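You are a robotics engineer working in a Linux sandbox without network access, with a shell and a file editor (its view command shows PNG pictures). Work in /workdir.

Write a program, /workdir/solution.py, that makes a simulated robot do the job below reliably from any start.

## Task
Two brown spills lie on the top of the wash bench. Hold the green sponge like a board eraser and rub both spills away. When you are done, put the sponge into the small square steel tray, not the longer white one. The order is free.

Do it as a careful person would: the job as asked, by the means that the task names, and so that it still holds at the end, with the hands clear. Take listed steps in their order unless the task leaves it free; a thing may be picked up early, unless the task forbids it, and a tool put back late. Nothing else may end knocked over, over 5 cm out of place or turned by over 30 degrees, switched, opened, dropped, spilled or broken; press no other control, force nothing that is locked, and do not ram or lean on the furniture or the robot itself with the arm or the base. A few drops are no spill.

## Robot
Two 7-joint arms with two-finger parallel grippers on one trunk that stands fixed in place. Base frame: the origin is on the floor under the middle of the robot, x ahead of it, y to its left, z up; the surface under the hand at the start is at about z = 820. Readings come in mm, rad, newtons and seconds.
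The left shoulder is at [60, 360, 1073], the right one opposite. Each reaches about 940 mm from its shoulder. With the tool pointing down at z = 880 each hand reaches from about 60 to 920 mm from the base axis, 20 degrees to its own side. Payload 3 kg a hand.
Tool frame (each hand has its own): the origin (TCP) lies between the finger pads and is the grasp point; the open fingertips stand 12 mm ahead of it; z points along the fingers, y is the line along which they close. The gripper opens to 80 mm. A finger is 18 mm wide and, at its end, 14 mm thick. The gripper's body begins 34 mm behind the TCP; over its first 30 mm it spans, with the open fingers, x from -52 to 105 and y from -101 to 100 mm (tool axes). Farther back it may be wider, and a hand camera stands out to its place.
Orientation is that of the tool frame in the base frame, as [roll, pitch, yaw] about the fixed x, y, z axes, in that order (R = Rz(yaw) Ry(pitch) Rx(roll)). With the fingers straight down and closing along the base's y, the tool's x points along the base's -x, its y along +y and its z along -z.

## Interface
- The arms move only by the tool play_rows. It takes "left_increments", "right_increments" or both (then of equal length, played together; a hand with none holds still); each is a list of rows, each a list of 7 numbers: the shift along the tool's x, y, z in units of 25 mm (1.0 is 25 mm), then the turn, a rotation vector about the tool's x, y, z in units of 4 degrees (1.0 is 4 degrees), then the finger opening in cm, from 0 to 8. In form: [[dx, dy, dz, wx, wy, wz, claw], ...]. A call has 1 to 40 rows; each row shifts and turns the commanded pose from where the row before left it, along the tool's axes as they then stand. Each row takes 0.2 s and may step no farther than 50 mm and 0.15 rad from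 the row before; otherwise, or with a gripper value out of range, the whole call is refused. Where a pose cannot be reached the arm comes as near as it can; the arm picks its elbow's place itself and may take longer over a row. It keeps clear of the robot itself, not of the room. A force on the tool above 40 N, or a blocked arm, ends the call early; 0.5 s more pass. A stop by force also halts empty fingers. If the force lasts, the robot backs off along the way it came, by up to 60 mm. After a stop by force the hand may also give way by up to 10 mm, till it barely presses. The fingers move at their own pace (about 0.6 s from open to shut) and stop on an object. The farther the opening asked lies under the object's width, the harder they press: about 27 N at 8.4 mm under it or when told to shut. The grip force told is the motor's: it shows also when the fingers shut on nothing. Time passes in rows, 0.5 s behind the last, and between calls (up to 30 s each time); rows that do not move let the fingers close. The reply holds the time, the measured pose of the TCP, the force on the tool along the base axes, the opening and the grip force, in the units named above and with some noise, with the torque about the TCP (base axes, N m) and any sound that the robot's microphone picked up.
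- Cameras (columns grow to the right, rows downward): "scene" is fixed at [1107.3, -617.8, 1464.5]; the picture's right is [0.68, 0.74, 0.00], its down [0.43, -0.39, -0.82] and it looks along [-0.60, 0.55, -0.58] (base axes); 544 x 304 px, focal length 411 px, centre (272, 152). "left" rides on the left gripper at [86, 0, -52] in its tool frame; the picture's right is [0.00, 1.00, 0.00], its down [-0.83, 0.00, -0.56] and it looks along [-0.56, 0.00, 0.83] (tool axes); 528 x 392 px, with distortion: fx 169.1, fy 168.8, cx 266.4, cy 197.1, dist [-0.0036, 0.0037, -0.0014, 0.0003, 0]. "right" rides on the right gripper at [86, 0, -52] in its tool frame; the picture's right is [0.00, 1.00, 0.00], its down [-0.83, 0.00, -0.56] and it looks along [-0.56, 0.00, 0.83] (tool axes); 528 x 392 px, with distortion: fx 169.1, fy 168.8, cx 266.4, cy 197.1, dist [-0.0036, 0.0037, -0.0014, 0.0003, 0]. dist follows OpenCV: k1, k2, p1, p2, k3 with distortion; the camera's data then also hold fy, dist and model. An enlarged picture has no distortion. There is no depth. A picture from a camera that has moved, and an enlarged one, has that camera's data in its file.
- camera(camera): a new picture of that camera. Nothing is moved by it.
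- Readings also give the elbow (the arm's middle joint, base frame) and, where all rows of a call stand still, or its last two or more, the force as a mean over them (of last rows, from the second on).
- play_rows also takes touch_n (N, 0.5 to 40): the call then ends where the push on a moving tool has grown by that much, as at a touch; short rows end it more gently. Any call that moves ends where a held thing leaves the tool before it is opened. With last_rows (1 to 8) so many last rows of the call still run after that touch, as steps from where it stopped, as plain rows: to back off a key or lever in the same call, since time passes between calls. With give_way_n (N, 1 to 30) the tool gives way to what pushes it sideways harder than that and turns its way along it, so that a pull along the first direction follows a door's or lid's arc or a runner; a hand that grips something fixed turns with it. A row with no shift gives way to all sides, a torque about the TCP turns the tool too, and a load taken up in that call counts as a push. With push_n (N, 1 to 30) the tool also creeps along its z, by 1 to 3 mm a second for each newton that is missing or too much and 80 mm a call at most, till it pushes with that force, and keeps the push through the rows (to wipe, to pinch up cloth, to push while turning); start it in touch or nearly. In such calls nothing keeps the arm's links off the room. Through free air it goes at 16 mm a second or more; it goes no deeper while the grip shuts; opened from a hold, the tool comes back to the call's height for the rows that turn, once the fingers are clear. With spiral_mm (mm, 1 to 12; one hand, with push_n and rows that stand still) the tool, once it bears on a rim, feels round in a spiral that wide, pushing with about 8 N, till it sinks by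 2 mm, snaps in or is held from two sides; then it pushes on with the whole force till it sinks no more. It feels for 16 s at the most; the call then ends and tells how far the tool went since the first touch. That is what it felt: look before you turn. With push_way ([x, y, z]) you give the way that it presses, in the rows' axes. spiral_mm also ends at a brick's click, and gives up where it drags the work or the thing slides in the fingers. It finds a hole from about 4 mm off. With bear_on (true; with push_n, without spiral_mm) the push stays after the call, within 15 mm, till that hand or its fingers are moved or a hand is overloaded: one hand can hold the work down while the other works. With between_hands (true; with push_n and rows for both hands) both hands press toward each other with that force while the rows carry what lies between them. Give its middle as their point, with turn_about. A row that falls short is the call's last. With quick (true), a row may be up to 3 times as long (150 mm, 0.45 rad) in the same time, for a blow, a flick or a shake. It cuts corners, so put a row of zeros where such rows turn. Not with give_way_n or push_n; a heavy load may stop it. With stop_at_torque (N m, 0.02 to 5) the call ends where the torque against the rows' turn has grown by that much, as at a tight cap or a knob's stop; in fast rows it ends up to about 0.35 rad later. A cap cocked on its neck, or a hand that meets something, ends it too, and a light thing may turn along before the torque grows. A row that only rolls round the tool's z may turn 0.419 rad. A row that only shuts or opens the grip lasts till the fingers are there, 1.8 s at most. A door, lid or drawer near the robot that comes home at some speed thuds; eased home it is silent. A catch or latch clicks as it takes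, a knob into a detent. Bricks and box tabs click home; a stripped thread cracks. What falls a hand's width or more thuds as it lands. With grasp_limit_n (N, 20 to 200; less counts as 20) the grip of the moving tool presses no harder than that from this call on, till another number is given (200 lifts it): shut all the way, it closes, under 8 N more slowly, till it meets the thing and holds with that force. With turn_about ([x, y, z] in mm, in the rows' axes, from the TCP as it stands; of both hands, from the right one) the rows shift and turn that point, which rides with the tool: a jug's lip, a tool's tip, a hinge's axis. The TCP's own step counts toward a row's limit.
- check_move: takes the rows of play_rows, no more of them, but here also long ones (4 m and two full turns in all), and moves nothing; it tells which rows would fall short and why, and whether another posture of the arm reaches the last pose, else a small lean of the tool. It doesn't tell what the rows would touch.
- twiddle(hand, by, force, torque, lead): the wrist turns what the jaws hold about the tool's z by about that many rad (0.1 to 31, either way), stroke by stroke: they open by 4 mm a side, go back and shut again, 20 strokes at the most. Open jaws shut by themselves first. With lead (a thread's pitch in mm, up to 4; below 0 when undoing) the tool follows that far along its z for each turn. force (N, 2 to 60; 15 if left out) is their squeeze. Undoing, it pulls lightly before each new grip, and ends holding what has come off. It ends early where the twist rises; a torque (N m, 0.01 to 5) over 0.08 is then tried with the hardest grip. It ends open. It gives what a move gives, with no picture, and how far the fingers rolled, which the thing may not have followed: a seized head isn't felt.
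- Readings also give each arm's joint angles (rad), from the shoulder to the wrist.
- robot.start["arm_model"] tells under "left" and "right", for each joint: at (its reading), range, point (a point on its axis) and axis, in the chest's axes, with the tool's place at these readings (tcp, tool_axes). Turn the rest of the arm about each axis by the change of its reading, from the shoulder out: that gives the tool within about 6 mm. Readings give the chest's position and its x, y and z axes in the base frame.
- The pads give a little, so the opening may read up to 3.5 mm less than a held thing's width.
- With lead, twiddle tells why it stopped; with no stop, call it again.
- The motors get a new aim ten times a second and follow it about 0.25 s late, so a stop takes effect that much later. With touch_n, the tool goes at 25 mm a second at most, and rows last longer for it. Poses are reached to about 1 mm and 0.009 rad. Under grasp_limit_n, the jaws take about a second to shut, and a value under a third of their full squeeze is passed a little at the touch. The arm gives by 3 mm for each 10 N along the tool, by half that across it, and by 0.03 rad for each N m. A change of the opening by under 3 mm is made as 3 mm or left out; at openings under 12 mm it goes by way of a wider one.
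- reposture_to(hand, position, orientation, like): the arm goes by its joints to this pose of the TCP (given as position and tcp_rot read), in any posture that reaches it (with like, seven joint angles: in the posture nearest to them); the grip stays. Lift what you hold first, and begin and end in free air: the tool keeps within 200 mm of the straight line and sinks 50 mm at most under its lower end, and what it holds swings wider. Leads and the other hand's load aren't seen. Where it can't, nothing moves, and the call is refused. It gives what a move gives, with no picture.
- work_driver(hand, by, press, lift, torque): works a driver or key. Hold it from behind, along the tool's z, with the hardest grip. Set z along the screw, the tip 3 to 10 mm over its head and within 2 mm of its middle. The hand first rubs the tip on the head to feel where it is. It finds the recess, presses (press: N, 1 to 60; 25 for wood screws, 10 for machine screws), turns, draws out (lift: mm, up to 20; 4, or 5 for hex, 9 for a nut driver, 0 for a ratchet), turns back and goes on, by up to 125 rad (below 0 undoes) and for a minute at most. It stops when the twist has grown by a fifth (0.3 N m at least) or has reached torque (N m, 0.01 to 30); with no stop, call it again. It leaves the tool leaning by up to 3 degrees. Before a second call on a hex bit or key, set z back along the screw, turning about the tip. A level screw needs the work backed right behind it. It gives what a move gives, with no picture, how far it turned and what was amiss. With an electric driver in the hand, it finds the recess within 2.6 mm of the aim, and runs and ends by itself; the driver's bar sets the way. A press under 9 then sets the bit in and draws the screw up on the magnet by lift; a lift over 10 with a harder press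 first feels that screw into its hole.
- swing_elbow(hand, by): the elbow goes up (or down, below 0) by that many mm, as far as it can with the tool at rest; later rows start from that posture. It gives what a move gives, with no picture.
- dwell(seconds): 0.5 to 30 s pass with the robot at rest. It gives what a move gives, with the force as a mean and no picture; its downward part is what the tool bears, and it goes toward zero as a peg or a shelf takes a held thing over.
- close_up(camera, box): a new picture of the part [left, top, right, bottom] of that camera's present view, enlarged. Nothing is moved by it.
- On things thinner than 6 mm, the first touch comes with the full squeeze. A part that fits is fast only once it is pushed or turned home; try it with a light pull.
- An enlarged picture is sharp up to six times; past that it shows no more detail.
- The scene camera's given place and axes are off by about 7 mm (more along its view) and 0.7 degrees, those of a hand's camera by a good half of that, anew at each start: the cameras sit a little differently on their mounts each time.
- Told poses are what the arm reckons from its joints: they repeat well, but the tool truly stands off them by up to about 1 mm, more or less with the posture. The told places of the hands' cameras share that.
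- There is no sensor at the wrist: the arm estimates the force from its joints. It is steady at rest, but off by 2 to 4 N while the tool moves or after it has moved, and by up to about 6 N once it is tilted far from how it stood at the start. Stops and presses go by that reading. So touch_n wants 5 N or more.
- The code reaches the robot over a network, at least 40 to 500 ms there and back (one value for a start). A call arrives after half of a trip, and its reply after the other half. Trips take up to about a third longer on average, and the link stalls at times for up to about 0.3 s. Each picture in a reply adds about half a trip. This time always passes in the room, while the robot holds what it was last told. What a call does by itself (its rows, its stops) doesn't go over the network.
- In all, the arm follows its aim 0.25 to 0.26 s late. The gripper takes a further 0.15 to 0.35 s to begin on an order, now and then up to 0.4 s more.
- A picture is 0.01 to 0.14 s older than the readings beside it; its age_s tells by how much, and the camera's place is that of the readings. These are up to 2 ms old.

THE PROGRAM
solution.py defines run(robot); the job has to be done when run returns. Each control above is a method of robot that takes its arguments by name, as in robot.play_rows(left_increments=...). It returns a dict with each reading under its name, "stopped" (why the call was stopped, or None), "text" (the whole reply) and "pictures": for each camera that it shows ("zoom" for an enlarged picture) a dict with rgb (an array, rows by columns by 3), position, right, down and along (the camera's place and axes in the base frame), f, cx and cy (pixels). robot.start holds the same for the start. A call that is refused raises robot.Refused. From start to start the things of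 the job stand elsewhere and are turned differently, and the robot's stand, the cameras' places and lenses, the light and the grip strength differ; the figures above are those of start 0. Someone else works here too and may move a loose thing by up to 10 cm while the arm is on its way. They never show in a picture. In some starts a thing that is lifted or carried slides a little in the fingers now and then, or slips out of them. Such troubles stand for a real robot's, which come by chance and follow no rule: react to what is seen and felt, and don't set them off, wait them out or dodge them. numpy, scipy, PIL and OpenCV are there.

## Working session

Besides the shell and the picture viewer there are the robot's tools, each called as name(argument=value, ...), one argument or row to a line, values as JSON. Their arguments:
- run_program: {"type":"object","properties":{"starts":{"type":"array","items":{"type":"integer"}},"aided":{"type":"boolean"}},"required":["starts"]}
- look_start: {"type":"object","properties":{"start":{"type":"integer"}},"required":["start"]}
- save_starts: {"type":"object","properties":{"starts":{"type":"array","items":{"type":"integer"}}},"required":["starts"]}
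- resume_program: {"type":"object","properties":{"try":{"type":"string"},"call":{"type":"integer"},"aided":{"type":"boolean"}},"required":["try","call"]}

Start 0 reads:
time_s: 0.0
left_position: [535.2, 194.4, 1131.8]
left_tcp_rot: [-3.141, -0.002, -3.141]
left_wrist_force: [0.0, 0.0, 0.0]
left_torque: [0.0, 0.0, 0.0]
left_grip_width: 79.9
left_gripper_force: 0.0
left_joint angles: [0.211, -0.173, 0.117, 2.107, 0.021, 1.208, 0.318]
left_elbow: [84.0, 345.0, 1397.8]
right_position: [541.8, -252.5, 1154.4]
right_tcp_rot: [-3.141, 0.0, -3.141]
right_wrist_force: [0.0, 0.0, 0.0]
right_torque: [0.0, 0.0, 0.0]
right_grip_width: 79.9
right_gripper_force: 0.1
right_joint angles: [0.101, -0.211, 0.108, 2.089, 0.024, 1.262, 0.199]
right_elbow: [73.2, -350.0, 1398.9]
chest position: [0.1, 0.1, 1073.0]
chest axes: [[1.0, 0.0, 0.0], [0.0, 1.0, 0.0], [0.0, 0.0, 1.0]]
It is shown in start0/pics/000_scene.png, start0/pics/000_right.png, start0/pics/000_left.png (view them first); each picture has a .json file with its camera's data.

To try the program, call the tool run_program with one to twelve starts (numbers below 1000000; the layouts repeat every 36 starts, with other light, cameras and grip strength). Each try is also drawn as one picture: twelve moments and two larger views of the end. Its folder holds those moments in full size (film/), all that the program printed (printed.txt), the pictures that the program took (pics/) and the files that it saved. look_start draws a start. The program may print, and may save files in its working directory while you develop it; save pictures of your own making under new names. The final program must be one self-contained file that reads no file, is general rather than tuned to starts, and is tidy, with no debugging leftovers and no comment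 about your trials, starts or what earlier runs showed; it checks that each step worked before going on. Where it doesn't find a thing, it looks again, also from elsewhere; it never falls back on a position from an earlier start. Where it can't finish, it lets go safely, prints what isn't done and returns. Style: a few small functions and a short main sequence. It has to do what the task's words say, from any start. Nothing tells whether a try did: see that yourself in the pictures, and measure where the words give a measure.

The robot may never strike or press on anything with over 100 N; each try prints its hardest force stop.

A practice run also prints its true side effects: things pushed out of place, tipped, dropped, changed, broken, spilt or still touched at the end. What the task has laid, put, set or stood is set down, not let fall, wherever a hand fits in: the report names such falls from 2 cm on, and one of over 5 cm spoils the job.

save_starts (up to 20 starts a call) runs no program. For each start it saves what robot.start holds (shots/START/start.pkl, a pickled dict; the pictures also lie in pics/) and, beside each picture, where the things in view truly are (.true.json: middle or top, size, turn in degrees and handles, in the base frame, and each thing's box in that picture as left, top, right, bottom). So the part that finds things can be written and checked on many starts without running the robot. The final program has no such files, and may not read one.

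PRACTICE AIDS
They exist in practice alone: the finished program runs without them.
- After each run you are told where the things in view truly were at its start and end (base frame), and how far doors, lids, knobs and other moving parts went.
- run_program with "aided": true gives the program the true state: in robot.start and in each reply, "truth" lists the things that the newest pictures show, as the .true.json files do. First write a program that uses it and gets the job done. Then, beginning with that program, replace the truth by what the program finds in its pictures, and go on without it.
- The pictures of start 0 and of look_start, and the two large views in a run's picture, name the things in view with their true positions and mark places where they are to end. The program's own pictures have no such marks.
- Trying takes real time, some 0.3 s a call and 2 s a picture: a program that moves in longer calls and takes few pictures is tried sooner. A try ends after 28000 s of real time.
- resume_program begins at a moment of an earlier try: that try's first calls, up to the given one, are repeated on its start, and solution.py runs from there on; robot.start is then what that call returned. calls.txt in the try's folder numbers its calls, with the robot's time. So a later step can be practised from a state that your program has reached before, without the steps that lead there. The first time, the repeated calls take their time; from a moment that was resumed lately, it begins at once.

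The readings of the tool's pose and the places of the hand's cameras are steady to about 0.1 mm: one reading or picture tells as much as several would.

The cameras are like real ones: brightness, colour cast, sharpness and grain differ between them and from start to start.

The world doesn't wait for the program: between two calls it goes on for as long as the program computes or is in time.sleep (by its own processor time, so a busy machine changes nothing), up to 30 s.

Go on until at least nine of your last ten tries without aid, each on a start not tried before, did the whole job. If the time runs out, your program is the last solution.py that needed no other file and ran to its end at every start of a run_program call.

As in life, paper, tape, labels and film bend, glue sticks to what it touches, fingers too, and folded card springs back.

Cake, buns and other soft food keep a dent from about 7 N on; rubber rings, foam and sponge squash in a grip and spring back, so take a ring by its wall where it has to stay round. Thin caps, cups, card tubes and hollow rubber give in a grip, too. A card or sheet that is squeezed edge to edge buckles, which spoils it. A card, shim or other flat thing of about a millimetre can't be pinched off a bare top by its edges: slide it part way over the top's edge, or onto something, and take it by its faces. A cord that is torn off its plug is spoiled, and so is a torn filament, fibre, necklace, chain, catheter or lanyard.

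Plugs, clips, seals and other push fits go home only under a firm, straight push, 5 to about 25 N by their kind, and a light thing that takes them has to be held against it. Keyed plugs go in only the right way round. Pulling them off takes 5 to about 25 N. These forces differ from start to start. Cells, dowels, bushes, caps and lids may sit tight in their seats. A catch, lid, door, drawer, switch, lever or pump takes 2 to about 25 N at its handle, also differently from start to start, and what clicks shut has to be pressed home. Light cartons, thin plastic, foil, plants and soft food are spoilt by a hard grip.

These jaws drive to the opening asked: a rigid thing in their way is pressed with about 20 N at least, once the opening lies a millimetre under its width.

```bash
cd /workdir; ls -laR . | head -50; cat start0/pics/*.json
```

```text
.:
total 16
drwxr-xr-x  4 agent agent 4096 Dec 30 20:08 .
drwxr-xr-x 22 root  root  4096 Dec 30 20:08 ..
drwxr-xr-x  2 agent agent 4096 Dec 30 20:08 pics
drwxr-xr-x  3 agent agent 4096 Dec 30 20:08 start0

./pics:
total 8
drwxr-xr-x 2 agent agent 4096 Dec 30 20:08 .
drwxr-xr-x 4 agent agent 4096 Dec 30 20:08 ..

./start0:
total 12
drwxr-xr-x 3 agent agent 4096 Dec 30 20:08 .
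drwxr-xr-x 4 agent agent 4096 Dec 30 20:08 ..
drwxr-xr-x 2 agent agent 4096 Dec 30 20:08 pics

./start0/pics:
total 732
drwxr-xr-x 2 agent agent   4096 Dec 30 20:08 .
drwxr-xr-x 3 agent agent   4096 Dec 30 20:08 ..
-rw-r--r-- 1 agent agent    273 Jan  1  1970 000_left.json
-rw-r--r-- 1 agent agent 228031 Jan  1  1970 000_left.png
-rw-r--r-- 1 agent agent    274 Jan  1  1970 000_right.json
-rw-r--r-- 1 agent agent 255124 Jan  1  1970 000_right.png
-rw-r--r-- 1 agent agent    196 Jan  1  1970 000_scene.json
-rw-r--r-- 1 agent agent 239608 Jan  1  1970 000_scene.png
{"position": [449.3, 194.8, 1183.9], "right": [0.0022, 1.0, 0.0009], "down": [0.8279, -0.0024, 0.5609], "along": [0.5609, -0.0005, -0.8279], "f": 169.1, "cx": 266.4, "cy": 197.1, "fy": 168.8, "dist": [-0.0036, 0.0037, -0.0014, 0.0003, 0], "model": "radial", "age_s": 0.048}{"position": [456.2, -252.9, 1205.9], "right": [0.0017, 1.0, 0.0003], "down": [0.8273, -0.0016, 0.5617], "along": [0.5617, -0.0006, -0.8273], "f": 169.1, "cx": 266.4, "cy": 197.1, "fy": 168.8, "dist": [-0.0036, 0.0037, -0.0014, 0.0003, 0], "model": "radial", "age_s": 0.035}{"position": [1107.3, -617.8, 1464.5], "right": [0.6753, 0.7375, 0.0], "down": [0.4256, -0.3896, -0.8168], "along": [-0.6024, 0.5516, -0.577], "f": 410.9, "cx": 272.0, "cy": 152.0, "age_s": 0.046}
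```

View /workdir/start0/pics/000_scene.png

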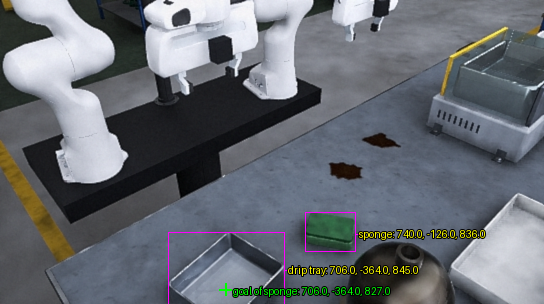

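View /workdir/start0/pics/000_right.png

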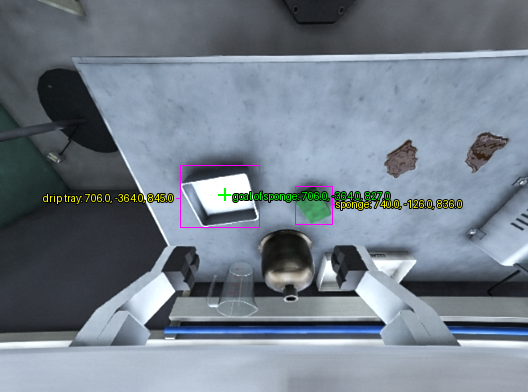

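View /workdir/start0/pics/000_left.png

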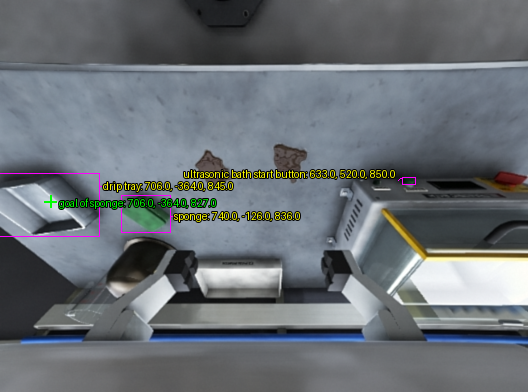

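save_starts(
  starts=[0,1,2,3,4,5,6,7,8,9,10,11,12,13,14,15,16,17,18,19],
)

```text
shots/0: start.pkl, pics/000_scene.true.json, pics/000_right.true.json, pics/000_left.true.json
shots/1: start.pkl, pics/000_scene.true.json, pics/000_right.true.json, pics/000_left.true.json
shots/2: start.pkl, pics/000_scene.true.json, pics/000_right.true.json, pics/000_left.true.json
shots/3: start.pkl, pics/000_scene.true.json, pics/000_right.true.json, pics/000_left.true.json
shots/4: start.pkl, pics/000_scene.true.json, pics/000_right.true.json, pics/000_left.true.json
shots/5: start.pkl, pics/000_scene.true.json, pics/000_right.true.json, pics/000_left.true.json
shots/6: start.pkl, pics/000_scene.true.json, pics/000_right.true.json, pics/000_left.true.json
shots/7: start.pkl, pics/000_scene.true.json, pics/000_right.true.json, pics/000_left.true.json
shots/8: start.pkl, pics/000_scene.true.json, pics/000_right.true.json, pics/000_left.true.json
shots/9: start.pkl, pics/000_scene.true.json, pics/000_right.true.json, pics/000_left.true.json
shots/10: start.pkl, pics/000_scene.true.json, pics/000_right.true.json, pics/000_left.true.json
shots/11: start.pkl, pics/000_scene.true.json, pics/000_right.true.json, pics/000_left.true.json
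shots/12: start.pkl, pics/000_scene.true.json, pics/000_right.true.json, pics/000_left.true.json
shots/13: start.pkl, pics/000_scene.true.json, pics/000_right.true.json, pics/000_left.true.json
shots/14: start.pkl, pics/000_scene.true.json, pics/000_right.true.json, pics/000_left.true.json
shots/15: start.pkl, pics/000_scene.true.json, pics/000_right.true.json, pics/000_left.true.json
shots/16: start.pkl, pics/000_scene.true.json, pics/000_right.true.json, pics/000_left.true.json
shots/17: start.pkl, pics/000_scene.true.json, pics/000_right.true.json, pics/000_left.true.json
shots/18: start.pkl, pics/000_scene.true.json, pics/000_right.true.json, pics/000_left.true.json
shots/19: start.pkl, pics/000_scene.true.json, pics/000_right.true.json, pics/000_left.true.json
```

```bash
cd /workdir; ls -R shots | head -40; nproc; free -g; python3 -c "import cv2,scipy,numpy,sys;print(cv2.__version__,scipy.__version__,numpy.__version__,sys.version)"; pip list 2>/dev/null
```

```text
shots:
0
1
10
11
12
13
14
15
16
17
18
19
2
3
4
5
6
7
8
9

shots/0:
pics
start.pkl

shots/0/pics:
000_left.json
000_left.png
000_left.true.json
000_right.json
000_right.png
000_right.true.json
000_scene.json
000_scene.png
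000_scene.true.json

shots/1:
pics
start.pkl
2
               total        used        free      shared  buff/cache   available
Mem:               3           0           3           0           0           3
Swap:              0           0           0
4.12.0 1.16.1 2.3.5 3.13.15 (main, Aug  5 2026, 12:25:43) [GCC 15.3.0]
```

save_starts(
  starts=[20,21,22,23,24,25,26,27,28,29,30,31,32,33,34,35],
)

```text
shots/20: start.pkl, pics/000_scene.true.json, pics/000_right.true.json, pics/000_left.true.json
shots/21: start.pkl, pics/000_scene.true.json, pics/000_right.true.json, pics/000_left.true.json
shots/22: start.pkl, pics/000_scene.true.json, pics/000_right.true.json, pics/000_left.true.json
shots/23: start.pkl, pics/000_scene.true.json, pics/000_right.true.json, pics/000_left.true.json
shots/24: start.pkl, pics/000_scene.true.json, pics/000_right.true.json, pics/000_left.true.json
shots/25: start.pkl, pics/000_scene.true.json, pics/000_right.true.json, pics/000_left.true.json
shots/26: start.pkl, pics/000_scene.true.json, pics/000_right.true.json, pics/000_left.true.json
shots/27: start.pkl, pics/000_scene.true.json, pics/000_right.true.json, pics/000_left.true.json
shots/28: start.pkl, pics/000_scene.true.json, pics/000_right.true.json, pics/000_left.true.json
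shots/29: start.pkl, pics/000_scene.true.json, pics/000_right.true.json, pics/000_left.true.json
shots/30: start.pkl, pics/000_scene.true.json, pics/000_right.true.json, pics/000_left.true.json
shots/31: start.pkl, pics/000_scene.true.json, pics/000_right.true.json, pics/000_left.true.json
shots/32: start.pkl, pics/000_scene.true.json, pics/000_right.true.json, pics/000_left.true.json
shots/33: start.pkl, pics/000_scene.true.json, pics/000_right.true.json, pics/000_left.true.json
shots/34: start.pkl, pics/000_scene.true.json, pics/000_right.true.json, pics/000_left.true.json
shots/35: start.pkl, pics/000_scene.true.json, pics/000_right.true.json, pics/000_left.true.json
```

```bash
cd /workdir; cat shots/0/pics/*.true.json; python3 -c "
import pickle
d=pickle.load(open('shots/0/start.pkl','rb'))
for k,v in d.items():
    if k=='pictures':
        for c,p in v.items(): print(c,{a:(b.shape if a=='rgb' else b) for a,b in p.items()})
    else: print(k,':',v)
"
```

```text
{"time_s": 0.0, "things": [{"name": "sponge", "centre": [740.0, -126.0, 836.0], "corners": [[761.0, -76.0, 823.0], [686.0, -126.0, 823.0], [719.0, -176.0, 823.0], [794.0, -127.0, 837.0]], "top_z": 852.0, "box": [121, 195, 170, 232]}, {"name": "drip tray", "centre": [706.0, -364.0, 845.0], "size": [160.0, 140.0, 50.0], "yaw": 100.0, "tilt": 0, "foot_top_z": [820.0, 870.0], "box": [-1, 173, 99, 236]}, {"name": "ultrasonic bath start button", "centre": [633.0, 520.0, 850.0], "handles": [[627.0, 520.0, 850.0]], "moves": "slides", "axis": [1.0, 0.0, 0.0], "now": -0.0, "shut_open": [0.0, 5.0], "box": [402, 177, 415, 184]}]}{"time_s": 0.0, "things": [{"name": "sponge", "centre": [740.0, -126.0, 836.0], "corners": [[761.0, -76.0, 823.0], [686.0, -126.0, 823.0], [719.0, -176.0, 823.0], [794.0, -127.0, 837.0]], "top_z":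 852.0, "box": [295, 186, 332, 224]}, {"name": "drip tray", "centre": [706.0, -364.0, 845.0], "size": [160.0, 140.0, 50.0], "yaw": 100.0, "tilt": 0, "foot_top_z": [820.0, 870.0], "box": [180, 165, 259, 227]}, {"name": "ultrasonic bath start button", "centre": [633.0, 520.0, 850.0], "handles": [[627.0, 520.0, 850.0]], "moves": "slides", "axis": [1.0, 0.0, 0.0], "now": -0.0, "shut_open": [0.0, 5.0]}]}{"time_s": 0.0, "things": [{"name": "sponge", "centre": [740.0, -126.0, 836.0], "corners": [[761.0, -76.0, 823.0], [686.0, -126.0, 823.0], [719.0, -176.0, 823.0], [794.0, -127.0, 837.0]], "top_z": 852.0, "box": [305, 212, 355, 251]}, {"name": "drip tray", "centre": [706.0, -364.0, 845.0], "size": [160.0, 140.0, 50.0], "yaw": 100.0, "tilt": 0, "foot_top_z": [820.0, 870.0], "box": [168, 232, 284, 304]}, {"name": "ultrasonic bath start button", "centre": [633.0, 520.0, 850.0], "handles": [[627.0, 520.0, 850.0]], "moves": "slides", "axis": [1.0, 0.0, 0.0], "now": -0.0, "shut_open": [0.0, 5.0]}]}stopped : None
text : time_s: 0.0
left_position: [535.2, 194.4, 1131.8]
left_tcp_rot: [-3.141, -0.002, -3.141]
left_wrist_force: [0.0, 0.0, 0.0]
left_torque: [0.0, 0.0, 0.0]
left_grip_width: 79.9
left_gripper_force: 0.0
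left_joint angles: [0.211, -0.173, 0.117, 2.107, 0.021, 1.208, 0.318]
left_elbow: [84.0, 345.0, 1397.8]
right_position: [541.8, -252.5, 1154.4]
right_tcp_rot: [-3.141, 0.0, -3.141]
right_wrist_force: [0.0, 0.0, 0.0]
right_torque: [0.0, 0.0, 0.0]
right_grip_width: 79.9
right_gripper_force: 0.1
right_joint angles: [0.101, -0.211, 0.108, 2.089, 0.024, 1.262, 0.199]
right_elbow: [73.2, -350.0, 1398.9]
chest position: [0.1, 0.1, 1073.0]
chest axes: [[1.0, 0.0, 0.0], [0.0, 1.0, 0.0], [0.0, 0.0, 1.0]]
time_s : 0.0
left_position : [535.2, 194.4, 1131.8]
left_tcp_rot : [-3.141, -0.002, -3.141]
left_wrist_force : [0.0, 0.0, 0.0]
left_torque : [0.0, 0.0, 0.0]
left_grip_width : 79.9
left_gripper_force : 0.0
left_joint angles : [0.211, -0.173, 0.117, 2.107, 0.021, 1.208, 0.318]
left_elbow : [84.0, 345.0, 1397.8]
right_position : [541.8, -252.5, 1154.4]
right_tcp_rot : [-3.141, 0.0, -3.141]
right_wrist_force : [0.0, 0.0, 0.0]
right_torque : [0.0, 0.0, 0.0]
right_grip_width : 79.9
right_gripper_force : 0.1
right_joint angles : [0.101, -0.211, 0.108, 2.089, 0.024, 1.262, 0.199]
right_elbow : [73.2, -350.0, 1398.9]
chest position : [0.1, 0.1, 1073.0]
chest axes : [[1.0, 0.0, 0.0], [0.0, 1.0, 0.0], [0.0, 0.0, 1.0]]
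scene {'position': array([1107.3, -617.8, 1464.5]), 'right': array([0.6753, 0.7375, 0.    ]), 'down': array([ 0.4256, -0.3896, -0.8168]), 'along': array([-0.6024,  0.5516, -0.577 ]), 'f': 410.9, 'cx': 272.0, 'cy': 152.0, 'age_s': 0.046, 'rgb': (304, 544, 3)}
right {'position': array([ 456.2, -252.9, 1205.9]), 'right': array([1.7e-03, 1.0e+00, 3.0e-04]), 'down': array([ 0.8273, -0.0016,  0.5617]), 'along': array([ 5.617e-01, -6.000e-04, -8.273e-01]), 'f': 169.1, 'cx': 266.4, 'cy': 197.1, 'fy': 168.8, 'dist': array([-0.0036,  0.0037, -0.0014,  0.0003,  0.    ]), 'model': 'radial', 'age_s': 0.035, 'rgb': (392, 528, 3)}
left {'position': array([ 449.3,  194.8, 1183.9]), 'right': array([2.2e-03, 1.0e+00, 9.0e-04]), 'down': array([ 0.8279, -0.0024,  0.5609]), 'along': array([ 5.609e-01, -5.000e-04, -8.279e-01]), 'f': 169.1, 'cx': 266.4, 'cy': 197.1, 'fy': 168.8, 'dist': array([-0.0036,  0.0037, -0.0014,  0.0003,  0.    ]), 'model': 'radial', 'age_s': 0.048, 'rgb': (392, 528, 3)}
arm_model : {'left': {'at': [0.21049, -0.17261, 0.11764, 2.10626, 0.02112, 1.20794, 0.31835], 'range': [[-2.86234, 2.86234], [-1.72788, 1.72788], [-2.86234, 2.86234], [0.10472, 3.03687], [-2.86234, 2.86234], [-0.57596, 3.12414], [-3.64774, 2.07694]], 'point': [[60.0, 360.0, 0.0], [60.0, 360.0, 0.0], [6.9, 371.3, 311.3], [83.8, 345.0, 325.4], [451.9, 221.7, 265.8], [451.9, 221.7, 265.8], [535.4, 194.2, 158.7]], 'axis': [[0.0, 0.0, -1.0], [0.2089, 0.9779, 0.0], [0.168, -0.0359, -0.9851], [0.3205, 0.947, 0.0202], [-0.8875, 0.2928, 0.3559], [0.3134, 0.9496, 0.0004], [0.0009, -0.0007, 1.0]], 'slides': [False, False, False, False, False, False, False], 'tcp': [535.3, 194.3, 58.7], 'tool_axes': [[-1.0, 0.0005, 0.0009], [0.0005, 1.0, 0.0007], [-0.0009, 0.0007, -1.0]]}, 'right': {'at': [0.1014, -0.21206, 0.10821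, 2.08951, 0.02409, 1.26257, 0.19967], 'range': [[-2.86234, 2.86234], [-1.72788, 1.72788], [-2.86234, 2.86234], [0.10472, 3.03687], [-2.86234, 2.86234], [-0.57596, 3.12414], [-3.64774, 2.07694]], 'point': [[60.0, -360.0, 0.0], [60.0, -360.0, 0.0], [-6.1, -366.7, 308.9], [72.7, -349.7, 326.2], [455.5, -270.1, 288.4], [455.5, -270.1, 288.4], [541.7, -252.6, 181.4]], 'axis': [[0.0, 0.0, 1.0], [-0.1013, 0.9949, 0.0], [-0.2093, -0.0213, 0.9776], [-0.2058, 0.9783, -0.0227], [0.934, 0.1894, -0.303], [-0.1987, 0.9801, 0.0001], [0.0004, 0.0002, -1.0]], 'slides': [False, False, False, False, False, False, False], 'tcp': [541.8, -252.6, 81.4], 'tool_axes': [[-1.0, -0.0003, -0.0004], [-0.0003, 1.0, 0.0002], [0.0004, 0.0002, -1.0]]}}
```

```bash
cd /workdir; mkdir -p dev; cat > dev/sheet.py <<'E'
import pickle,cv2,numpy as np,json
for cam,cols,n in (('scene',3,12),('right',3,9),('left',3,9)):
    ims=[]
    for s in range(36):
        d=pickle.load(open(f'shots/{s}/start.pkl','rb'))
        im=d['pictures'][cam]['rgb'][:,:,::-1].copy()
        cv2.putText(im,str(s),(5,25),0,0.9,(0,255,255),2)
        ims.append(im)
    for k in range(0,36,n):
        g=ims[k:k+n]
        cv2.imwrite(f'dev/sheet_{cam}_{k}.png',np.vstack([np.hstack(g[i:i+cols]) for i in range(0,n,cols)]))
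for s in range(36):
    d=pickle.load(open(f'shots/{s}/start.pkl','rb'))
    th={}
    for c in ('scene','left','right'):
        for t in json.load(open(f'shots/{s}/pics/000_{c}.true.json'))['things']: th[t['name']]=t
    print(s,d['left_position'],d['right_position'],d['chest position'],d['pictures']['scene']['position'])
    for k,t in th.items(): print('    ',{a:b for a,b in t.items() if a not in('box','handles','moves','axis','now','shut_open')})
E
python3 dev/sheet.py
```

```text
0 [535.2, 194.4, 1131.8] [541.8, -252.5, 1154.4] [0.1, 0.1, 1073.0] [1107.3 -617.8 1464.5]
     {'name': 'sponge', 'centre': [740.0, -126.0, 836.0], 'corners': [[761.0, -76.0, 823.0], [686.0, -126.0, 823.0], [719.0, -176.0, 823.0], [794.0, -127.0, 837.0]], 'top_z': 852.0}
     {'name': 'drip tray', 'centre': [706.0, -364.0, 845.0], 'size': [160.0, 140.0, 50.0], 'yaw': 100.0, 'tilt': 0, 'foot_top_z': [820.0, 870.0]}
     {'name': 'ultrasonic bath start button', 'centre': [633.0, 520.0, 850.0]}
1 [625.5, 216.0, 1094.1] [562.3, -246.5, 1156.7] [0.1, -0.0, 1073.0] [ 895.  -680.5 1528.7]
     {'name': 'sponge', 'centre': [742.0, 71.0, 836.0], 'corners': [[703.0, 108.0, 849.0], [693.0, 49.0, 823.0], [781.0, 34.0, 823.0], [791.0, 93.0, 837.0]], 'top_z': 852.0}
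     {'name': 'drip tray', 'centre': [508.0, -365.0, 845.0], 'size': [160.0, 140.0, 50.0], 'yaw': 32.0, 'tilt': 0, 'foot_top_z': [820.0, 870.0]}
     {'name': 'ultrasonic bath start button', 'centre': [633.0, 520.0, 850.0]}
     {'name': 'smeared pump casing', 'centre': [840.0, -190.0, 904.0], 'size': [170.0, 170.0, 168.0], 'yaw': 0.0, 'tilt': 0, 'foot_top_z': [820.0, 988.0]}
     {'name': 'ultrasonic bath lid', 'centre': [739.0, 600.0, 1003.0], 'pivot': [885.0, 600.0, 1035.0]}
     {'name': 'draining tray', 'centre': [960.0, 100.0, 840.0], 'size': [300.0, 200.0, 40.0], 'yaw': -90.0, 'tilt': 0, 'foot_top_z': [820.0, 860.0]}
2 [596.7, 315.5, 1109.7] [663.7, -185.8, 1155.7] [0.0, -0.1, 1073.0] [1104.8 -388.8 1601.4]
     {'name': 'sponge', 'centre': [590.0, 28.0, 836.0], 'corners': [[614.0, 76.0, 823.0], [555.0, 69.0, 823.0], [566.0, -20.0, 837.0], [625.0, -13.0, 823.0]], 'top_z': 852.0}
     {'name': 'drip tray', 'centre': [604.0, -369.0, 845.0], 'size': [160.0, 140.0, 50.0], 'yaw': -71.0, 'tilt': 0, 'foot_top_z': [820.0, 870.0]}
     {'name': 'smeared pump casing', 'centre': [883.0, -140.0, 904.0], 'size': [170.0, 170.0, 168.0], 'yaw': 0.0, 'tilt': 0, 'foot_top_z': [820.0, 988.0]}
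     {'name': 'ultrasonic bath start button', 'centre': [733.0, 570.0, 850.0]}
     {'name': 'ultrasonic bath lid', 'centre': [839.0, 650.0, 1003.0], 'pivot': [985.0, 650.0, 1035.0]}
3 [478.8, 215.8, 1093.9] [572.9, -237.3, 1116.2] [-0.0, -0.1, 1072.9] [1119.1 -432.1 1510.3]
     {'name': 'sponge', 'centre': [568.0, 33.0, 836.0], 'corners': [[546.0, 82.0, 837.0], [531.0, -6.0, 849.0], [589.0, -16.0, 837.0], [605.0, 72.0, 823.0]], 'top_z': 852.0}
     {'name': 'drip tray', 'centre': [536.0, -430.0, 845.0], 'size': [160.0, 140.0, 50.0], 'yaw': 111.0, 'tilt': 0, 'foot_top_z': [820.0, 870.0]}
     {'name': 'smeared pump casing', 'centre': [800.0, -287.0, 904.0], 'size': [170.0, 170.0, 168.0], 'yaw': 0.0, 'tilt': 0, 'foot_top_z': [820.0, 988.0]}
     {'name': 'ultrasonic bath start button', 'centre': [683.0, 470.0, 850.0]}
4 [640.7, 144.5, 1095.7] [515.0, -300.8, 1095.9] [0.0, -0.0, 1073.0] [1105.1 -873.  1869.2]
     {'name': 'sponge', 'centre': [592.0, -203.0, 836.0], 'corners': [[558.0, -161.0, 823.0], [540.0, -218.0, 823.0], [626.0, -245.0, 837.0], [644.0, -188.0, 823.0]], 'top_z': 852.0}
     {'name': 'drip tray', 'centre': [706.0, -435.0, 845.0], 'size': [160.0, 140.0, 50.0], 'yaw': -43.0, 'tilt': 0, 'foot_top_z': [820.0, 870.0]}
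     {'name': 'smeared pump casing', 'centre': [839.0, -190.0, 904.0], 'size': [170.0, 170.0, 168.0], 'yaw': 0.0, 'tilt': 0, 'foot_top_z': [820.0, 988.0]}
     {'name': 'draining tray', 'centre': [959.0, 100.0, 840.0], 'size': [300.0, 200.0, 40.0], 'yaw': -90.0, 'tilt': 0, 'foot_top_z': [820.0, 860.0]}
5 [554.8, 257.4, 1097.7] [594.6, -336.9, 1179.0] [-0.1, -0.3, 1073.1] [1012.7 -441.8 1646.6]
     {'name': 'sponge', 'centre': [704.0, -58.0, 836.0], 'corners': [[702.0, -4.0, 823.0], [654.0, -39.0, 823.0], [706.0, -112.0, 849.0], [754.0, -77.0, 823.0]], 'top_z': 852.0}
     {'name': 'drip tray', 'centre': [556.0, -382.0, 845.0], 'size': [160.0, 140.0, 50.0], 'yaw': 62.0, 'tilt': 0, 'foot_top_z': [820.0, 870.0]}
     {'name': 'smeared pump casing', 'centre': [800.0, -322.0, 904.0], 'size': [170.0, 170.0, 168.0], 'yaw': 0.0, 'tilt': 0, 'foot_top_z': [820.0, 988.0]}
     {'name': 'ultrasonic bath start button', 'centre': [683.0, 520.0, 850.0]}
     {'name': 'ultrasonic bath lid', 'centre': [789.0, 600.0, 1003.0], 'pivot': [935.0, 600.0, 1035.0]}
6 [545.8, 248.8, 1171.6] [574.6, -280.1, 1088.3] [0.0, -0.0, 1072.8] [ 225.   670.1 1417.4]
     {'name': 'sponge', 'centre': [555.0, -65.0, 836.0], 'corners': [[575.0, -15.0, 823.0], [517.0, -27.0, 837.0], [535.0, -115.0, 849.0], [593.0, -103.0, 823.0]], 'top_z': 852.0}
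     {'name': 'drip tray', 'centre': [509.0, -288.0, 845.0], 'size': [160.0, 140.0, 50.0], 'yaw': -112.0, 'tilt': 0, 'foot_top_z': [820.0, 870.0]}
     {'name': 'smeared pump casing', 'centre': [750.0, -238.0, 904.0], 'size': [170.0, 170.0, 168.0], 'yaw': 0.0, 'tilt': 0, 'foot_top_z': [820.0, 988.0]}
     {'name': 'measuring jug', 'centre': [870.0, -418.0, 892.0], 'size': [173.0, 120.0, 145.0], 'yaw': -90.0, 'tilt': 0, 'foot_top_z': [820.0, 965.0]}
7 [540.5, 216.0, 1126.0] [556.8, -162.3, 1163.1] [-0.0, 0.2, 1073.0] [1081.2 -187.3 1548.3]
     {'name': 'sponge', 'centre': [530.0, -57.0, 836.0], 'corners': [[529.0, -3.0, 849.0], [480.0, -37.0, 823.0], [531.0, -111.0, 823.0], [580.0, -76.0, 837.0]], 'top_z': 852.0}
     {'name': 'drip tray', 'centre': [545.0, -279.0, 845.0], 'size': [160.0, 140.0, 50.0], 'yaw': -40.0, 'tilt': 0, 'foot_top_z': [820.0, 870.0]}
     {'name': 'smeared pump casing', 'centre': [787.0, -140.0, 904.0], 'size': [170.0, 170.0, 168.0], 'yaw': 0.0, 'tilt': 0, 'foot_top_z': [820.0, 988.0]}
8 [606.7, 148.8, 1135.0] [544.2, -263.4, 1127.8] [-0.1, 0.0, 1073.0] [1098.9 -759.9 1503. ]
     {'name': 'sponge', 'centre': [885.0, -119.0, 836.0], 'corners': [[860.0, -71.0, 823.0], [850.0, -160.0, 823.0], [910.0, -167.0, 823.0], [920.0, -78.0, 849.0]], 'top_z': 852.0}
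     {'name': 'drip tray', 'centre': [779.0, -424.0, 845.0], 'size': [160.0, 140.0, 50.0], 'yaw': 14.0, 'tilt': 0, 'foot_top_z': [820.0, 870.0]}
9 [565.8, 111.8, 1155.1] [505.6, -270.9, 1082.0] [0.1, 0.1, 1072.9] [ 934.3 -716.7 1478.9]
     {'name': 'sponge', 'centre': [645.0, -156.0, 836.0], 'corners': [[685.0, -120.0, 837.0], [596.0, -133.0, 849.0], [605.0, -192.0, 823.0], [694.0, -179.0, 823.0]], 'top_z': 852.0}
     {'name': 'drip tray', 'centre': [633.0, -386.0, 845.0], 'size': [160.0, 140.0, 50.0], 'yaw': 156.0, 'tilt': 0, 'foot_top_z': [820.0, 870.0]}
     {'name': 'smeared pump casing', 'centre': [863.0, -240.0, 904.0], 'size': [170.0, 170.0, 168.0], 'yaw': 0.0, 'tilt': 0, 'foot_top_z': [820.0, 988.0]}
10 [636.2, 180.8, 1166.3] [532.3, -346.4, 1172.6] [-0.1, 0.1, 1073.0] [1092.8  262.8 1551.5]
     {'name': 'sponge', 'centre': [587.0, -118.0, 836.0], 'corners': [[595.0, -65.0, 837.0], [535.0, -131.0, 849.0], [579.0, -171.0, 823.0], [639.0, -105.0, 823.0]], 'top_z': 852.0}
     {'name': 'drip tray', 'centre': [552.0, -444.0, 845.0], 'size': [160.0, 140.0, 50.0], 'yaw': 43.0, 'tilt': 0, 'foot_top_z': [820.0, 870.0]}
11 [584.4, 168.1, 1145.5] [450.1, -278.7, 1148.7] [-0.1, 0.1, 1073.1] [1155.6 -321.9 1598.7]
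     {'name': 'sponge', 'centre': [513.0, -175.0, 836.0], 'corners': [[495.0, -124.0, 823.0], [473.0, -211.0, 837.0], [531.0, -226.0, 823.0], [553.0, -139.0, 823.0]], 'top_z': 852.0}
     {'name': 'drip tray', 'centre': [594.0, -536.0, 845.0], 'size': [160.0, 140.0, 50.0], 'yaw': 1.0, 'tilt': 0, 'foot_top_z': [820.0, 870.0]}
     {'name': 'ultrasonic bath start button', 'centre': [683.0, 470.0, 850.0]}
     {'name': 'smeared pump casing', 'centre': [800.0, -290.0, 904.0], 'size': [170.0, 170.0, 168.0], 'yaw': 0.0, 'tilt': 0, 'foot_top_z': [820.0, 988.0]}
12 [670.5, 168.1, 1172.9] [638.7, -282.0, 1121.8] [-0.1, -0.1, 1073.1] [ 930.8 -678.5 1712.3]
     {'name': 'sponge', 'centre': [667.0, -65.0, 836.0], 'corners': [[676.0, -12.0, 823.0], [615.0, -77.0, 823.0], [658.0, -118.0, 837.0], [719.0, -53.0, 849.0]], 'top_z': 852.0}
     {'name': 'drip tray', 'centre': [853.0, -432.0, 845.0], 'size': [160.0, 140.0, 50.0], 'yaw': 53.0, 'tilt': 0, 'foot_top_z': [820.0, 870.0]}
13 [628.0, 134.3, 1098.2] [530.9, -362.2, 1170.1] [0.0, 0.1, 1073.0] [1073.8 -607.6 1665.1]
     {'name': 'sponge', 'centre': [565.0, -94.0, 836.0], 'corners': [[591.0, -47.0, 823.0], [531.0, -52.0, 837.0], [539.0, -141.0, 849.0], [599.0, -136.0, 823.0]], 'top_z': 852.0}
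     {'name': 'drip tray', 'centre': [597.0, -573.0, 845.0], 'size': [160.0, 140.0, 50.0], 'yaw': 53.0, 'tilt': 0, 'foot_top_z': [820.0, 870.0]}
     {'name': 'ultrasonic bath start button', 'centre': [733.0, 470.0, 850.0]}
     {'name': 'smeared pump casing', 'centre': [850.0, -405.0, 904.0], 'size': [170.0, 170.0, 168.0], 'yaw': 0.0, 'tilt': 0, 'foot_top_z': [820.0, 988.0]}
14 [542.1, 198.9, 1115.8] [589.9, -310.5, 1138.3] [-0.0, 0.0, 1072.9] [ 797.   577.8 1536. ]
     {'name': 'sponge', 'centre': [564.0, -188.0, 836.0], 'corners': [[526.0, -150.0, 823.0], [514.0, -208.0, 823.0], [602.0, -227.0, 837.0], [614.0, -168.0, 823.0]], 'top_z': 852.0}
     {'name': 'drip tray', 'centre': [551.0, -363.0, 845.0], 'size': [160.0, 140.0, 50.0], 'yaw': 49.0, 'tilt': 0, 'foot_top_z': [820.0, 870.0]}
     {'name': 'smeared pump casing', 'centre': [800.0, -260.0, 904.0], 'size': [170.0, 170.0, 168.0], 'yaw': 0.0, 'tilt': 0, 'foot_top_z': [820.0, 988.0]}
     {'name': 'measuring jug', 'centre': [920.0, -441.0, 892.0], 'size': [173.0, 120.0, 145.0], 'yaw': -90.0, 'tilt': 0, 'foot_top_z': [820.0, 965.0]}
15 [516.8, 136.6, 1083.1] [538.7, -301.1, 1089.3] [-0.0, -0.1, 1073.0] [1011.4  452.2 1555.7]
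     {'name': 'sponge', 'centre': [540.0, -164.0, 836.0], 'corners': [[519.0, -115.0, 837.0], [502.0, -203.0, 823.0], [561.0, -213.0, 837.0], [578.0, -125.0, 849.0]], 'top_z': 852.0}
     {'name': 'drip tray', 'centre': [646.0, -434.0, 845.0], 'size': [160.0, 140.0, 50.0], 'yaw': 5.0, 'tilt': 0, 'foot_top_z': [820.0, 870.0]}
     {'name': 'smeared pump casing', 'centre': [884.0, -140.0, 904.0], 'size': [170.0, 170.0, 168.0], 'yaw': 0.0, 'tilt': 0, 'foot_top_z': [820.0, 988.0]}
16 [551.9, 260.8, 1093.1] [626.9, -258.3, 1099.7] [0.1, -0.0, 1073.0] [ 893.9 -730.7 1595.2]
     {'name': 'sponge', 'centre': [824.0, 68.0, 836.0], 'corners': [[796.0, 114.0, 823.0], [792.0, 25.0, 837.0], [852.0, 22.0, 823.0], [856.0, 112.0, 823.0]], 'top_z': 852.0}
     {'name': 'drip tray', 'centre': [613.0, -442.0, 845.0], 'size': [160.0, 140.0, 50.0], 'yaw': 15.0, 'tilt': 0, 'foot_top_z': [820.0, 870.0]}
     {'name': 'ultrasonic bath start button', 'centre': [733.0, 520.0, 850.0]}
     {'name': 'smeared pump casing', 'centre': [986.0, -190.0, 904.0], 'size': [170.0, 170.0, 168.0], 'yaw': 0.0, 'tilt': 0, 'foot_top_z': [820.0, 988.0]}
17 [560.1, 119.5, 1115.2] [465.0, -253.2, 1170.9] [0.0, 0.1, 1073.0] [1067.   157.9 1720.3]
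     {'name': 'sponge', 'centre': [564.0, -205.0, 836.0], 'corners': [[538.0, -158.0, 823.0], [530.0, -247.0, 823.0], [590.0, -252.0, 823.0], [598.0, -163.0, 837.0]], 'top_z': 852.0}
     {'name': 'drip tray', 'centre': [787.0, -408.0, 845.0], 'size': [160.0, 140.0, 50.0], 'yaw': -2.0, 'tilt': 0, 'foot_top_z': [820.0, 870.0]}
18 [558.7, 136.9, 1110.7] [579.0, -368.6, 1188.6] [-0.1, 0.1, 1073.0] [1012.7 -516.8 1546.5]
     {'name': 'sponge', 'centre': [534.0, -203.0, 836.0], 'corners': [[509.0, -155.0, 823.0], [500.0, -245.0, 823.0], [559.0, -251.0, 823.0], [568.0, -162.0, 837.0]], 'top_z': 852.0}
     {'name': 'drip tray', 'centre': [606.0, -387.0, 845.0], 'size': [160.0, 140.0, 50.0], 'yaw': -10.0, 'tilt': 0, 'foot_top_z': [820.0, 870.0]}
     {'name': 'smeared pump casing', 'centre': [800.0, -243.0, 904.0], 'size': [170.0, 170.0, 168.0], 'yaw': 0.0, 'tilt': 0, 'foot_top_z': [820.0, 988.0]}
19 [552.2, 192.1, 1144.7] [491.6, -206.4, 1180.7] [0.2, -0.0, 1073.0] [ 901.  -793.9 1458.8]
     {'name': 'sponge', 'centre': [707.0, -65.0, 836.0], 'corners': [[679.0, -19.0, 823.0], [675.0, -109.0, 823.0], [735.0, -111.0, 823.0], [739.0, -22.0, 837.0]], 'top_z': 852.0}
     {'name': 'drip tray', 'centre': [550.0, -449.0, 845.0], 'size': [160.0, 140.0, 50.0], 'yaw': 11.0, 'tilt': 0, 'foot_top_z': [820.0, 870.0]}
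     {'name': 'smeared pump casing', 'centre': [800.0, -304.0, 904.0], 'size': [170.0, 170.0, 168.0], 'yaw': 0.0, 'tilt': 0, 'foot_top_z': [820.0, 988.0]}
20 [510.2, 234.0, 1127.6] [469.1, -231.8, 1102.1] [-0.0, -0.1, 1072.8] [1116.1  297.3 1575.2]
     {'name': 'sponge', 'centre': [500.0, 28.0, 836.0], 'corners': [[493.0, 81.0, 823.0], [453.0, 1.0, 837.0], [507.0, -25.0, 823.0], [547.0, 55.0, 823.0]], 'top_z': 852.0}
     {'name': 'drip tray', 'centre': [766.0, -432.0, 845.0], 'size': [160.0, 140.0, 50.0], 'yaw': -104.0, 'tilt': 0, 'foot_top_z': [820.0, 870.0]}
     {'name': 'ultrasonic bath start button', 'centre': [633.0, 520.0, 850.0]}
     {'name': 'smeared pump casing', 'centre': [827.0, -190.0, 904.0], 'size': [170.0, 170.0, 168.0], 'yaw': 0.0, 'tilt': 0, 'foot_top_z': [820.0, 988.0]}
     {'name': 'ultrasonic bath lid', 'centre': [739.0, 600.0, 1003.0], 'pivot': [885.0, 600.0, 1035.0]}
21 [563.0, 170.8, 1153.9] [499.4, -236.9, 1183.1] [0.0, 0.1, 1072.9] [ 849.6 -716.5 1660.7]
     {'name': 'sponge', 'centre': [581.0, -57.0, 836.0], 'corners': [[563.0, -6.0, 823.0], [541.0, -93.0, 823.0], [599.0, -108.0, 823.0], [621.0, -21.0, 837.0]], 'top_z': 852.0}
     {'name': 'drip tray', 'centre': [589.0, -530.0, 845.0], 'size': [160.0, 140.0, 50.0], 'yaw': -175.0, 'tilt': 0, 'foot_top_z': [820.0, 870.0]}
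     {'name': 'smeared pump casing', 'centre': [800.0, -319.0, 904.0], 'size': [170.0, 170.0, 168.0], 'yaw': 0.0, 'tilt': 0, 'foot_top_z': [820.0, 988.0]}
22 [529.6, 151.4, 1105.4] [575.1, -381.3, 1117.5] [0.0, -0.1, 1073.0] [1027.4 -736.4 1612. ]
     {'name': 'sponge', 'centre': [603.0, -76.0, 836.0], 'corners': [[588.0, -24.0, 823.0], [561.0, -109.0, 837.0], [618.0, -128.0, 823.0], [645.0, -42.0, 823.0]], 'top_z': 852.0}
     {'name': 'drip tray', 'centre': [779.0, -470.0, 845.0], 'size': [160.0, 140.0, 50.0], 'yaw': -166.0, 'tilt': 0, 'foot_top_z': [820.0, 870.0]}
23 [594.4, 187.7, 1093.3] [596.6, -306.3, 1119.5] [0.0, 0.2, 1073.2] [1029.6 -467.4 1620. ]
     {'name': 'sponge', 'centre': [505.0, -136.0, 836.0], 'corners': [[472.0, -93.0, 823.0], [453.0, -150.0, 837.0], [538.0, -179.0, 849.0], [557.0, -122.0, 823.0]], 'top_z': 852.0}
     {'name': 'drip tray', 'centre': [517.0, -461.0, 845.0], 'size': [160.0, 140.0, 50.0], 'yaw': -36.0, 'tilt': 0, 'foot_top_z': [820.0, 870.0]}
     {'name': 'smeared pump casing', 'centre': [750.0, -359.0, 904.0], 'size': [170.0, 170.0, 168.0], 'yaw': 0.0, 'tilt': 0, 'foot_top_z': [820.0, 988.0]}
     {'name': 'ultrasonic bath start button', 'centre': [633.0, 520.0, 850.0]}
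     {'name': 'measuring jug', 'centre': [870.0, -539.0, 892.0], 'size': [173.0, 120.0, 145.0], 'yaw': -90.0, 'tilt': 0, 'foot_top_z': [820.0, 965.0]}
     {'name': 'ultrasonic bath lid', 'centre': [739.0, 600.0, 1003.0], 'pivot': [885.0, 600.0, 1035.0]}
24 [561.3, 134.0, 1170.1] [569.9, -339.0, 1164.1] [0.0, 0.0, 1073.1] [1275.9  -62.2 1734.2]
     {'name': 'sponge', 'centre': [700.0, -134.0, 836.0], 'corners': [[688.0, -81.0, 823.0], [656.0, -165.0, 837.0], [712.0, -187.0, 823.0], [744.0, -103.0, 823.0]], 'top_z': 852.0}
     {'name': 'drip tray', 'centre': [849.0, -436.0, 845.0], 'size': [160.0, 140.0, 50.0], 'yaw': 105.0, 'tilt': 0, 'foot_top_z': [820.0, 870.0]}
25 [643.3, 215.0, 1148.3] [472.0, -343.4, 1176.1] [0.0, -0.0, 1073.1] [  61.8 -795.2 1503. ]
     {'name': 'sponge', 'centre': [572.0, -134.0, 836.0], 'corners': [[539.0, -91.0, 849.0], [520.0, -148.0, 823.0], [605.0, -177.0, 823.0], [624.0, -120.0, 837.0]], 'top_z': 852.0}
     {'name': 'drip tray', 'centre': [680.0, -517.0, 845.0], 'size': [160.0, 140.0, 50.0], 'yaw': -68.0, 'tilt': 0, 'foot_top_z': [820.0, 870.0]}
     {'name': 'ultrasonic bath lid', 'centre': [739.0, 550.0, 1003.0], 'pivot': [885.0, 550.0, 1035.0]}
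     {'name': 'ultrasonic bath start button', 'centre': [633.0, 470.0, 850.0]}
26 [408.3, 47.7, 1106.5] [484.4, -406.4, 1188.6] [0.2, 0.0, 1073.0] [1098.9 -370.1 1745. ]
     {'name': 'sponge', 'centre': [627.0, -377.0, 836.0], 'corners': [[665.0, -339.0, 823.0], [577.0, -356.0, 823.0], [589.0, -415.0, 837.0], [677.0, -398.0, 849.0]], 'top_z': 852.0}
     {'name': 'drip tray', 'centre': [552.0, -573.0, 845.0], 'size': [160.0, 140.0, 50.0], 'yaw': -52.0, 'tilt': 0, 'foot_top_z': [820.0, 870.0]}
     {'name': 'smeared pump casing', 'centre': [800.0, -359.0, 904.0], 'size': [170.0, 170.0, 168.0], 'yaw': 0.0, 'tilt': 0, 'foot_top_z': [820.0, 988.0]}
27 [622.5, 145.0, 1146.3] [533.5, -367.3, 1162.4] [-0.1, 0.1, 1072.8] [ 876.2 -645.6 1764.3]
     {'name': 'sponge', 'centre': [611.0, -276.0, 836.0], 'corners': [[586.0, -228.0, 823.0], [557.0, -281.0, 837.0], [636.0, -324.0, 849.0], [665.0, -271.0, 823.0]], 'top_z': 852.0}
     {'name': 'drip tray', 'centre': [839.0, -485.0, 845.0], 'size': [160.0, 140.0, 50.0], 'yaw': -33.0, 'tilt': 0, 'foot_top_z': [820.0, 870.0]}
28 [623.6, 191.1, 1160.4] [481.5, -256.2, 1135.6] [-0.0, -0.3, 1072.9] [ 851.7  507.7 1493. ]
     {'name': 'sponge', 'centre': [553.0, -89.0, 836.0], 'corners': [[537.0, -38.0, 849.0], [499.0, -84.0, 823.0], [569.0, -140.0, 823.0], [607.0, -94.0, 823.0]], 'top_z': 852.0}
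     {'name': 'drip tray', 'centre': [536.0, -406.0, 845.0], 'size': [160.0, 140.0, 50.0], 'yaw': -87.0, 'tilt': 0, 'foot_top_z': [820.0, 870.0]}
     {'name': 'smeared pump casing', 'centre': [750.0, -275.0, 904.0], 'size': [170.0, 170.0, 168.0], 'yaw': 0.0, 'tilt': 0, 'foot_top_z': [820.0, 988.0]}
     {'name': 'draining tray', 'centre': [870.0, 15.0, 840.0], 'size': [300.0, 200.0, 40.0], 'yaw': -90.0, 'tilt': 0, 'foot_top_z': [820.0, 860.0]}
29 [529.0, 234.7, 1177.6] [490.0, -238.1, 1188.6] [0.1, -0.1, 1073.0] [ 925.6  549.4 1450.7]
     {'name': 'sponge', 'centre': [762.0, -51.0, 836.0], 'corners': [[804.0, -17.0, 837.0], [715.0, -26.0, 849.0], [720.0, -85.0, 823.0], [809.0, -76.0, 823.0]], 'top_z': 852.0}
     {'name': 'drip tray', 'centre': [537.0, -305.0, 845.0], 'size': [160.0, 140.0, 50.0], 'yaw': -126.0, 'tilt': 0, 'foot_top_z': [820.0, 870.0]}
     {'name': 'ultrasonic bath start button', 'centre': [633.0, 520.0, 850.0]}
30 [586.5, 277.0, 1093.4] [576.1, -221.1, 1085.3] [0.1, 0.1, 1073.3] [1072.5 -529.4 1479.6]
     {'name': 'sponge', 'centre': [492.0, 93.0, 836.0], 'corners': [[468.0, 141.0, 837.0], [438.0, 89.0, 823.0], [517.0, 45.0, 823.0], [546.0, 97.0, 823.0]], 'top_z': 852.0}
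     {'name': 'drip tray', 'centre': [515.0, -430.0, 845.0], 'size': [160.0, 140.0, 50.0], 'yaw': 79.0, 'tilt': 0, 'foot_top_z': [820.0, 870.0]}
     {'name': 'smeared pump casing', 'centre': [706.0, -140.0, 904.0], 'size': [170.0, 170.0, 168.0], 'yaw': 0.0, 'tilt': 0, 'foot_top_z': [820.0, 988.0]}
     {'name': 'measuring jug', 'centre': [826.0, -320.0, 892.0], 'size': [173.0, 120.0, 145.0], 'yaw': -90.0, 'tilt': 0, 'foot_top_z': [820.0, 965.0]}
     {'name': 'draining tray', 'centre': [826.0, 150.0, 840.0], 'size': [300.0, 200.0, 40.0], 'yaw': -90.0, 'tilt': 0, 'foot_top_z': [820.0, 860.0]}
     {'name': 'ultrasonic bath start button', 'centre': [633.0, 570.0, 850.0]}
     {'name': 'ultrasonic bath lid', 'centre': [739.0, 650.0, 1003.0], 'pivot': [885.0, 650.0, 1035.0]}
31 [539.0, 176.4, 1174.0] [618.3, -310.8, 1124.5] [0.1, 0.0, 1073.1] [1126.2  232.8 1490.5]
     {'name': 'sponge', 'centre': [538.0, -207.0, 836.0], 'corners': [[567.0, -162.0, 837.0], [485.0, -197.0, 849.0], [509.0, -252.0, 823.0], [591.0, -217.0, 823.0]], 'top_z': 852.0}
     {'name': 'drip tray', 'centre': [562.0, -377.0, 845.0], 'size': [160.0, 140.0, 50.0], 'yaw': 165.0, 'tilt': 0, 'foot_top_z': [820.0, 870.0]}
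     {'name': 'smeared pump casing', 'centre': [800.0, -288.0, 904.0], 'size': [170.0, 170.0, 168.0], 'yaw': 0.0, 'tilt': 0, 'foot_top_z': [820.0, 988.0]}
     {'name': 'measuring jug', 'centre': [920.0, -469.0, 892.0], 'size': [173.0, 120.0, 145.0], 'yaw': -90.0, 'tilt': 0, 'foot_top_z': [820.0, 965.0]}
32 [525.5, 171.7, 1122.4] [468.5, -242.3, 1147.6] [0.1, 0.0, 1073.0] [ 920.9 -499.3 1729.5]
     {'name': 'sponge', 'centre': [773.0, 25.0, 836.0], 'corners': [[806.0, 68.0, 823.0], [721.0, 39.0, 823.0], [740.0, -18.0, 823.0], [825.0, 11.0, 837.0]], 'top_z': 852.0}
     {'name': 'drip tray', 'centre': [534.0, -437.0, 845.0], 'size': [160.0, 140.0, 50.0], 'yaw': -93.0, 'tilt': 0, 'foot_top_z': [820.0, 870.0]}
     {'name': 'ultrasonic bath start button', 'centre': [633.0, 470.0, 850.0]}
33 [554.2, 237.2, 1106.6] [478.0, -280.3, 1184.1] [-0.1, 0.0, 1072.9] [ 757.4 -646.5 1608.2]
     {'name': 'sponge', 'centre': [559.0, -156.0, 836.0], 'corners': [[551.0, -103.0, 823.0], [507.0, -143.0, 823.0], [567.0, -209.0, 837.0], [611.0, -169.0, 823.0]], 'top_z': 852.0}
     {'name': 'drip tray', 'centre': [517.0, -382.0, 845.0], 'size': [160.0, 140.0, 50.0], 'yaw': 130.0, 'tilt': 0, 'foot_top_z': [820.0, 870.0]}
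     {'name': 'ultrasonic bath start button', 'centre': [633.0, 520.0, 850.0]}
     {'name': 'smeared pump casing', 'centre': [750.0, -252.0, 904.0], 'size': [170.0, 170.0, 168.0], 'yaw': 0.0, 'tilt': 0, 'foot_top_z': [820.0, 988.0]}
     {'name': 'ultrasonic bath lid', 'centre': [739.0, 600.0, 1003.0], 'pivot': [885.0, 600.0, 1035.0]}
34 [642.6, 257.0, 1182.2] [551.2, -282.1, 1178.5] [-0.1, -0.3, 1072.9] [1211.4 -556.  1886.3]
     {'name': 'sponge', 'centre': [570.0, -47.0, 836.0], 'corners': [[552.0, 4.0, 823.0], [530.0, -83.0, 837.0], [588.0, -98.0, 823.0], [610.0, -11.0, 823.0]], 'top_z': 852.0}
     {'name': 'drip tray', 'centre': [644.0, -385.0, 845.0], 'size': [160.0, 140.0, 50.0], 'yaw': 10.0, 'tilt': 0, 'foot_top_z': [820.0, 870.0]}
     {'name': 'ultrasonic bath lid', 'centre': [789.0, 600.0, 1003.0], 'pivot': [935.0, 600.0, 1035.0]}
     {'name': 'ultrasonic bath start button', 'centre': [683.0, 520.0, 850.0]}
35 [636.9, 155.3, 1131.4] [538.1, -296.6, 1189.8] [0.1, 0.0, 1073.3] [1139.8 -308.2 1671.8]
     {'name': 'sponge', 'centre': [541.0, -175.0, 836.0], 'corners': [[558.0, -124.0, 823.0], [487.0, -179.0, 823.0], [525.0, -226.0, 837.0], [595.0, -171.0, 849.0]], 'top_z': 852.0}
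     {'name': 'drip tray', 'centre': [607.0, -515.0, 845.0], 'size': [160.0, 140.0, 50.0], 'yaw': 164.0, 'tilt': 0, 'foot_top_z': [820.0, 870.0]}
     {'name': 'smeared pump casing', 'centre': [800.0, -255.0, 904.0], 'size': [170.0, 170.0, 168.0], 'yaw': 0.0, 'tilt': 0, 'foot_top_z': [820.0, 988.0]}
     {'name': 'draining tray', 'centre': [920.0, 35.0, 840.0], 'size': [300.0, 200.0, 40.0], 'yaw': -90.0, 'tilt': 0, 'foot_top_z': [820.0, 860.0]}
```

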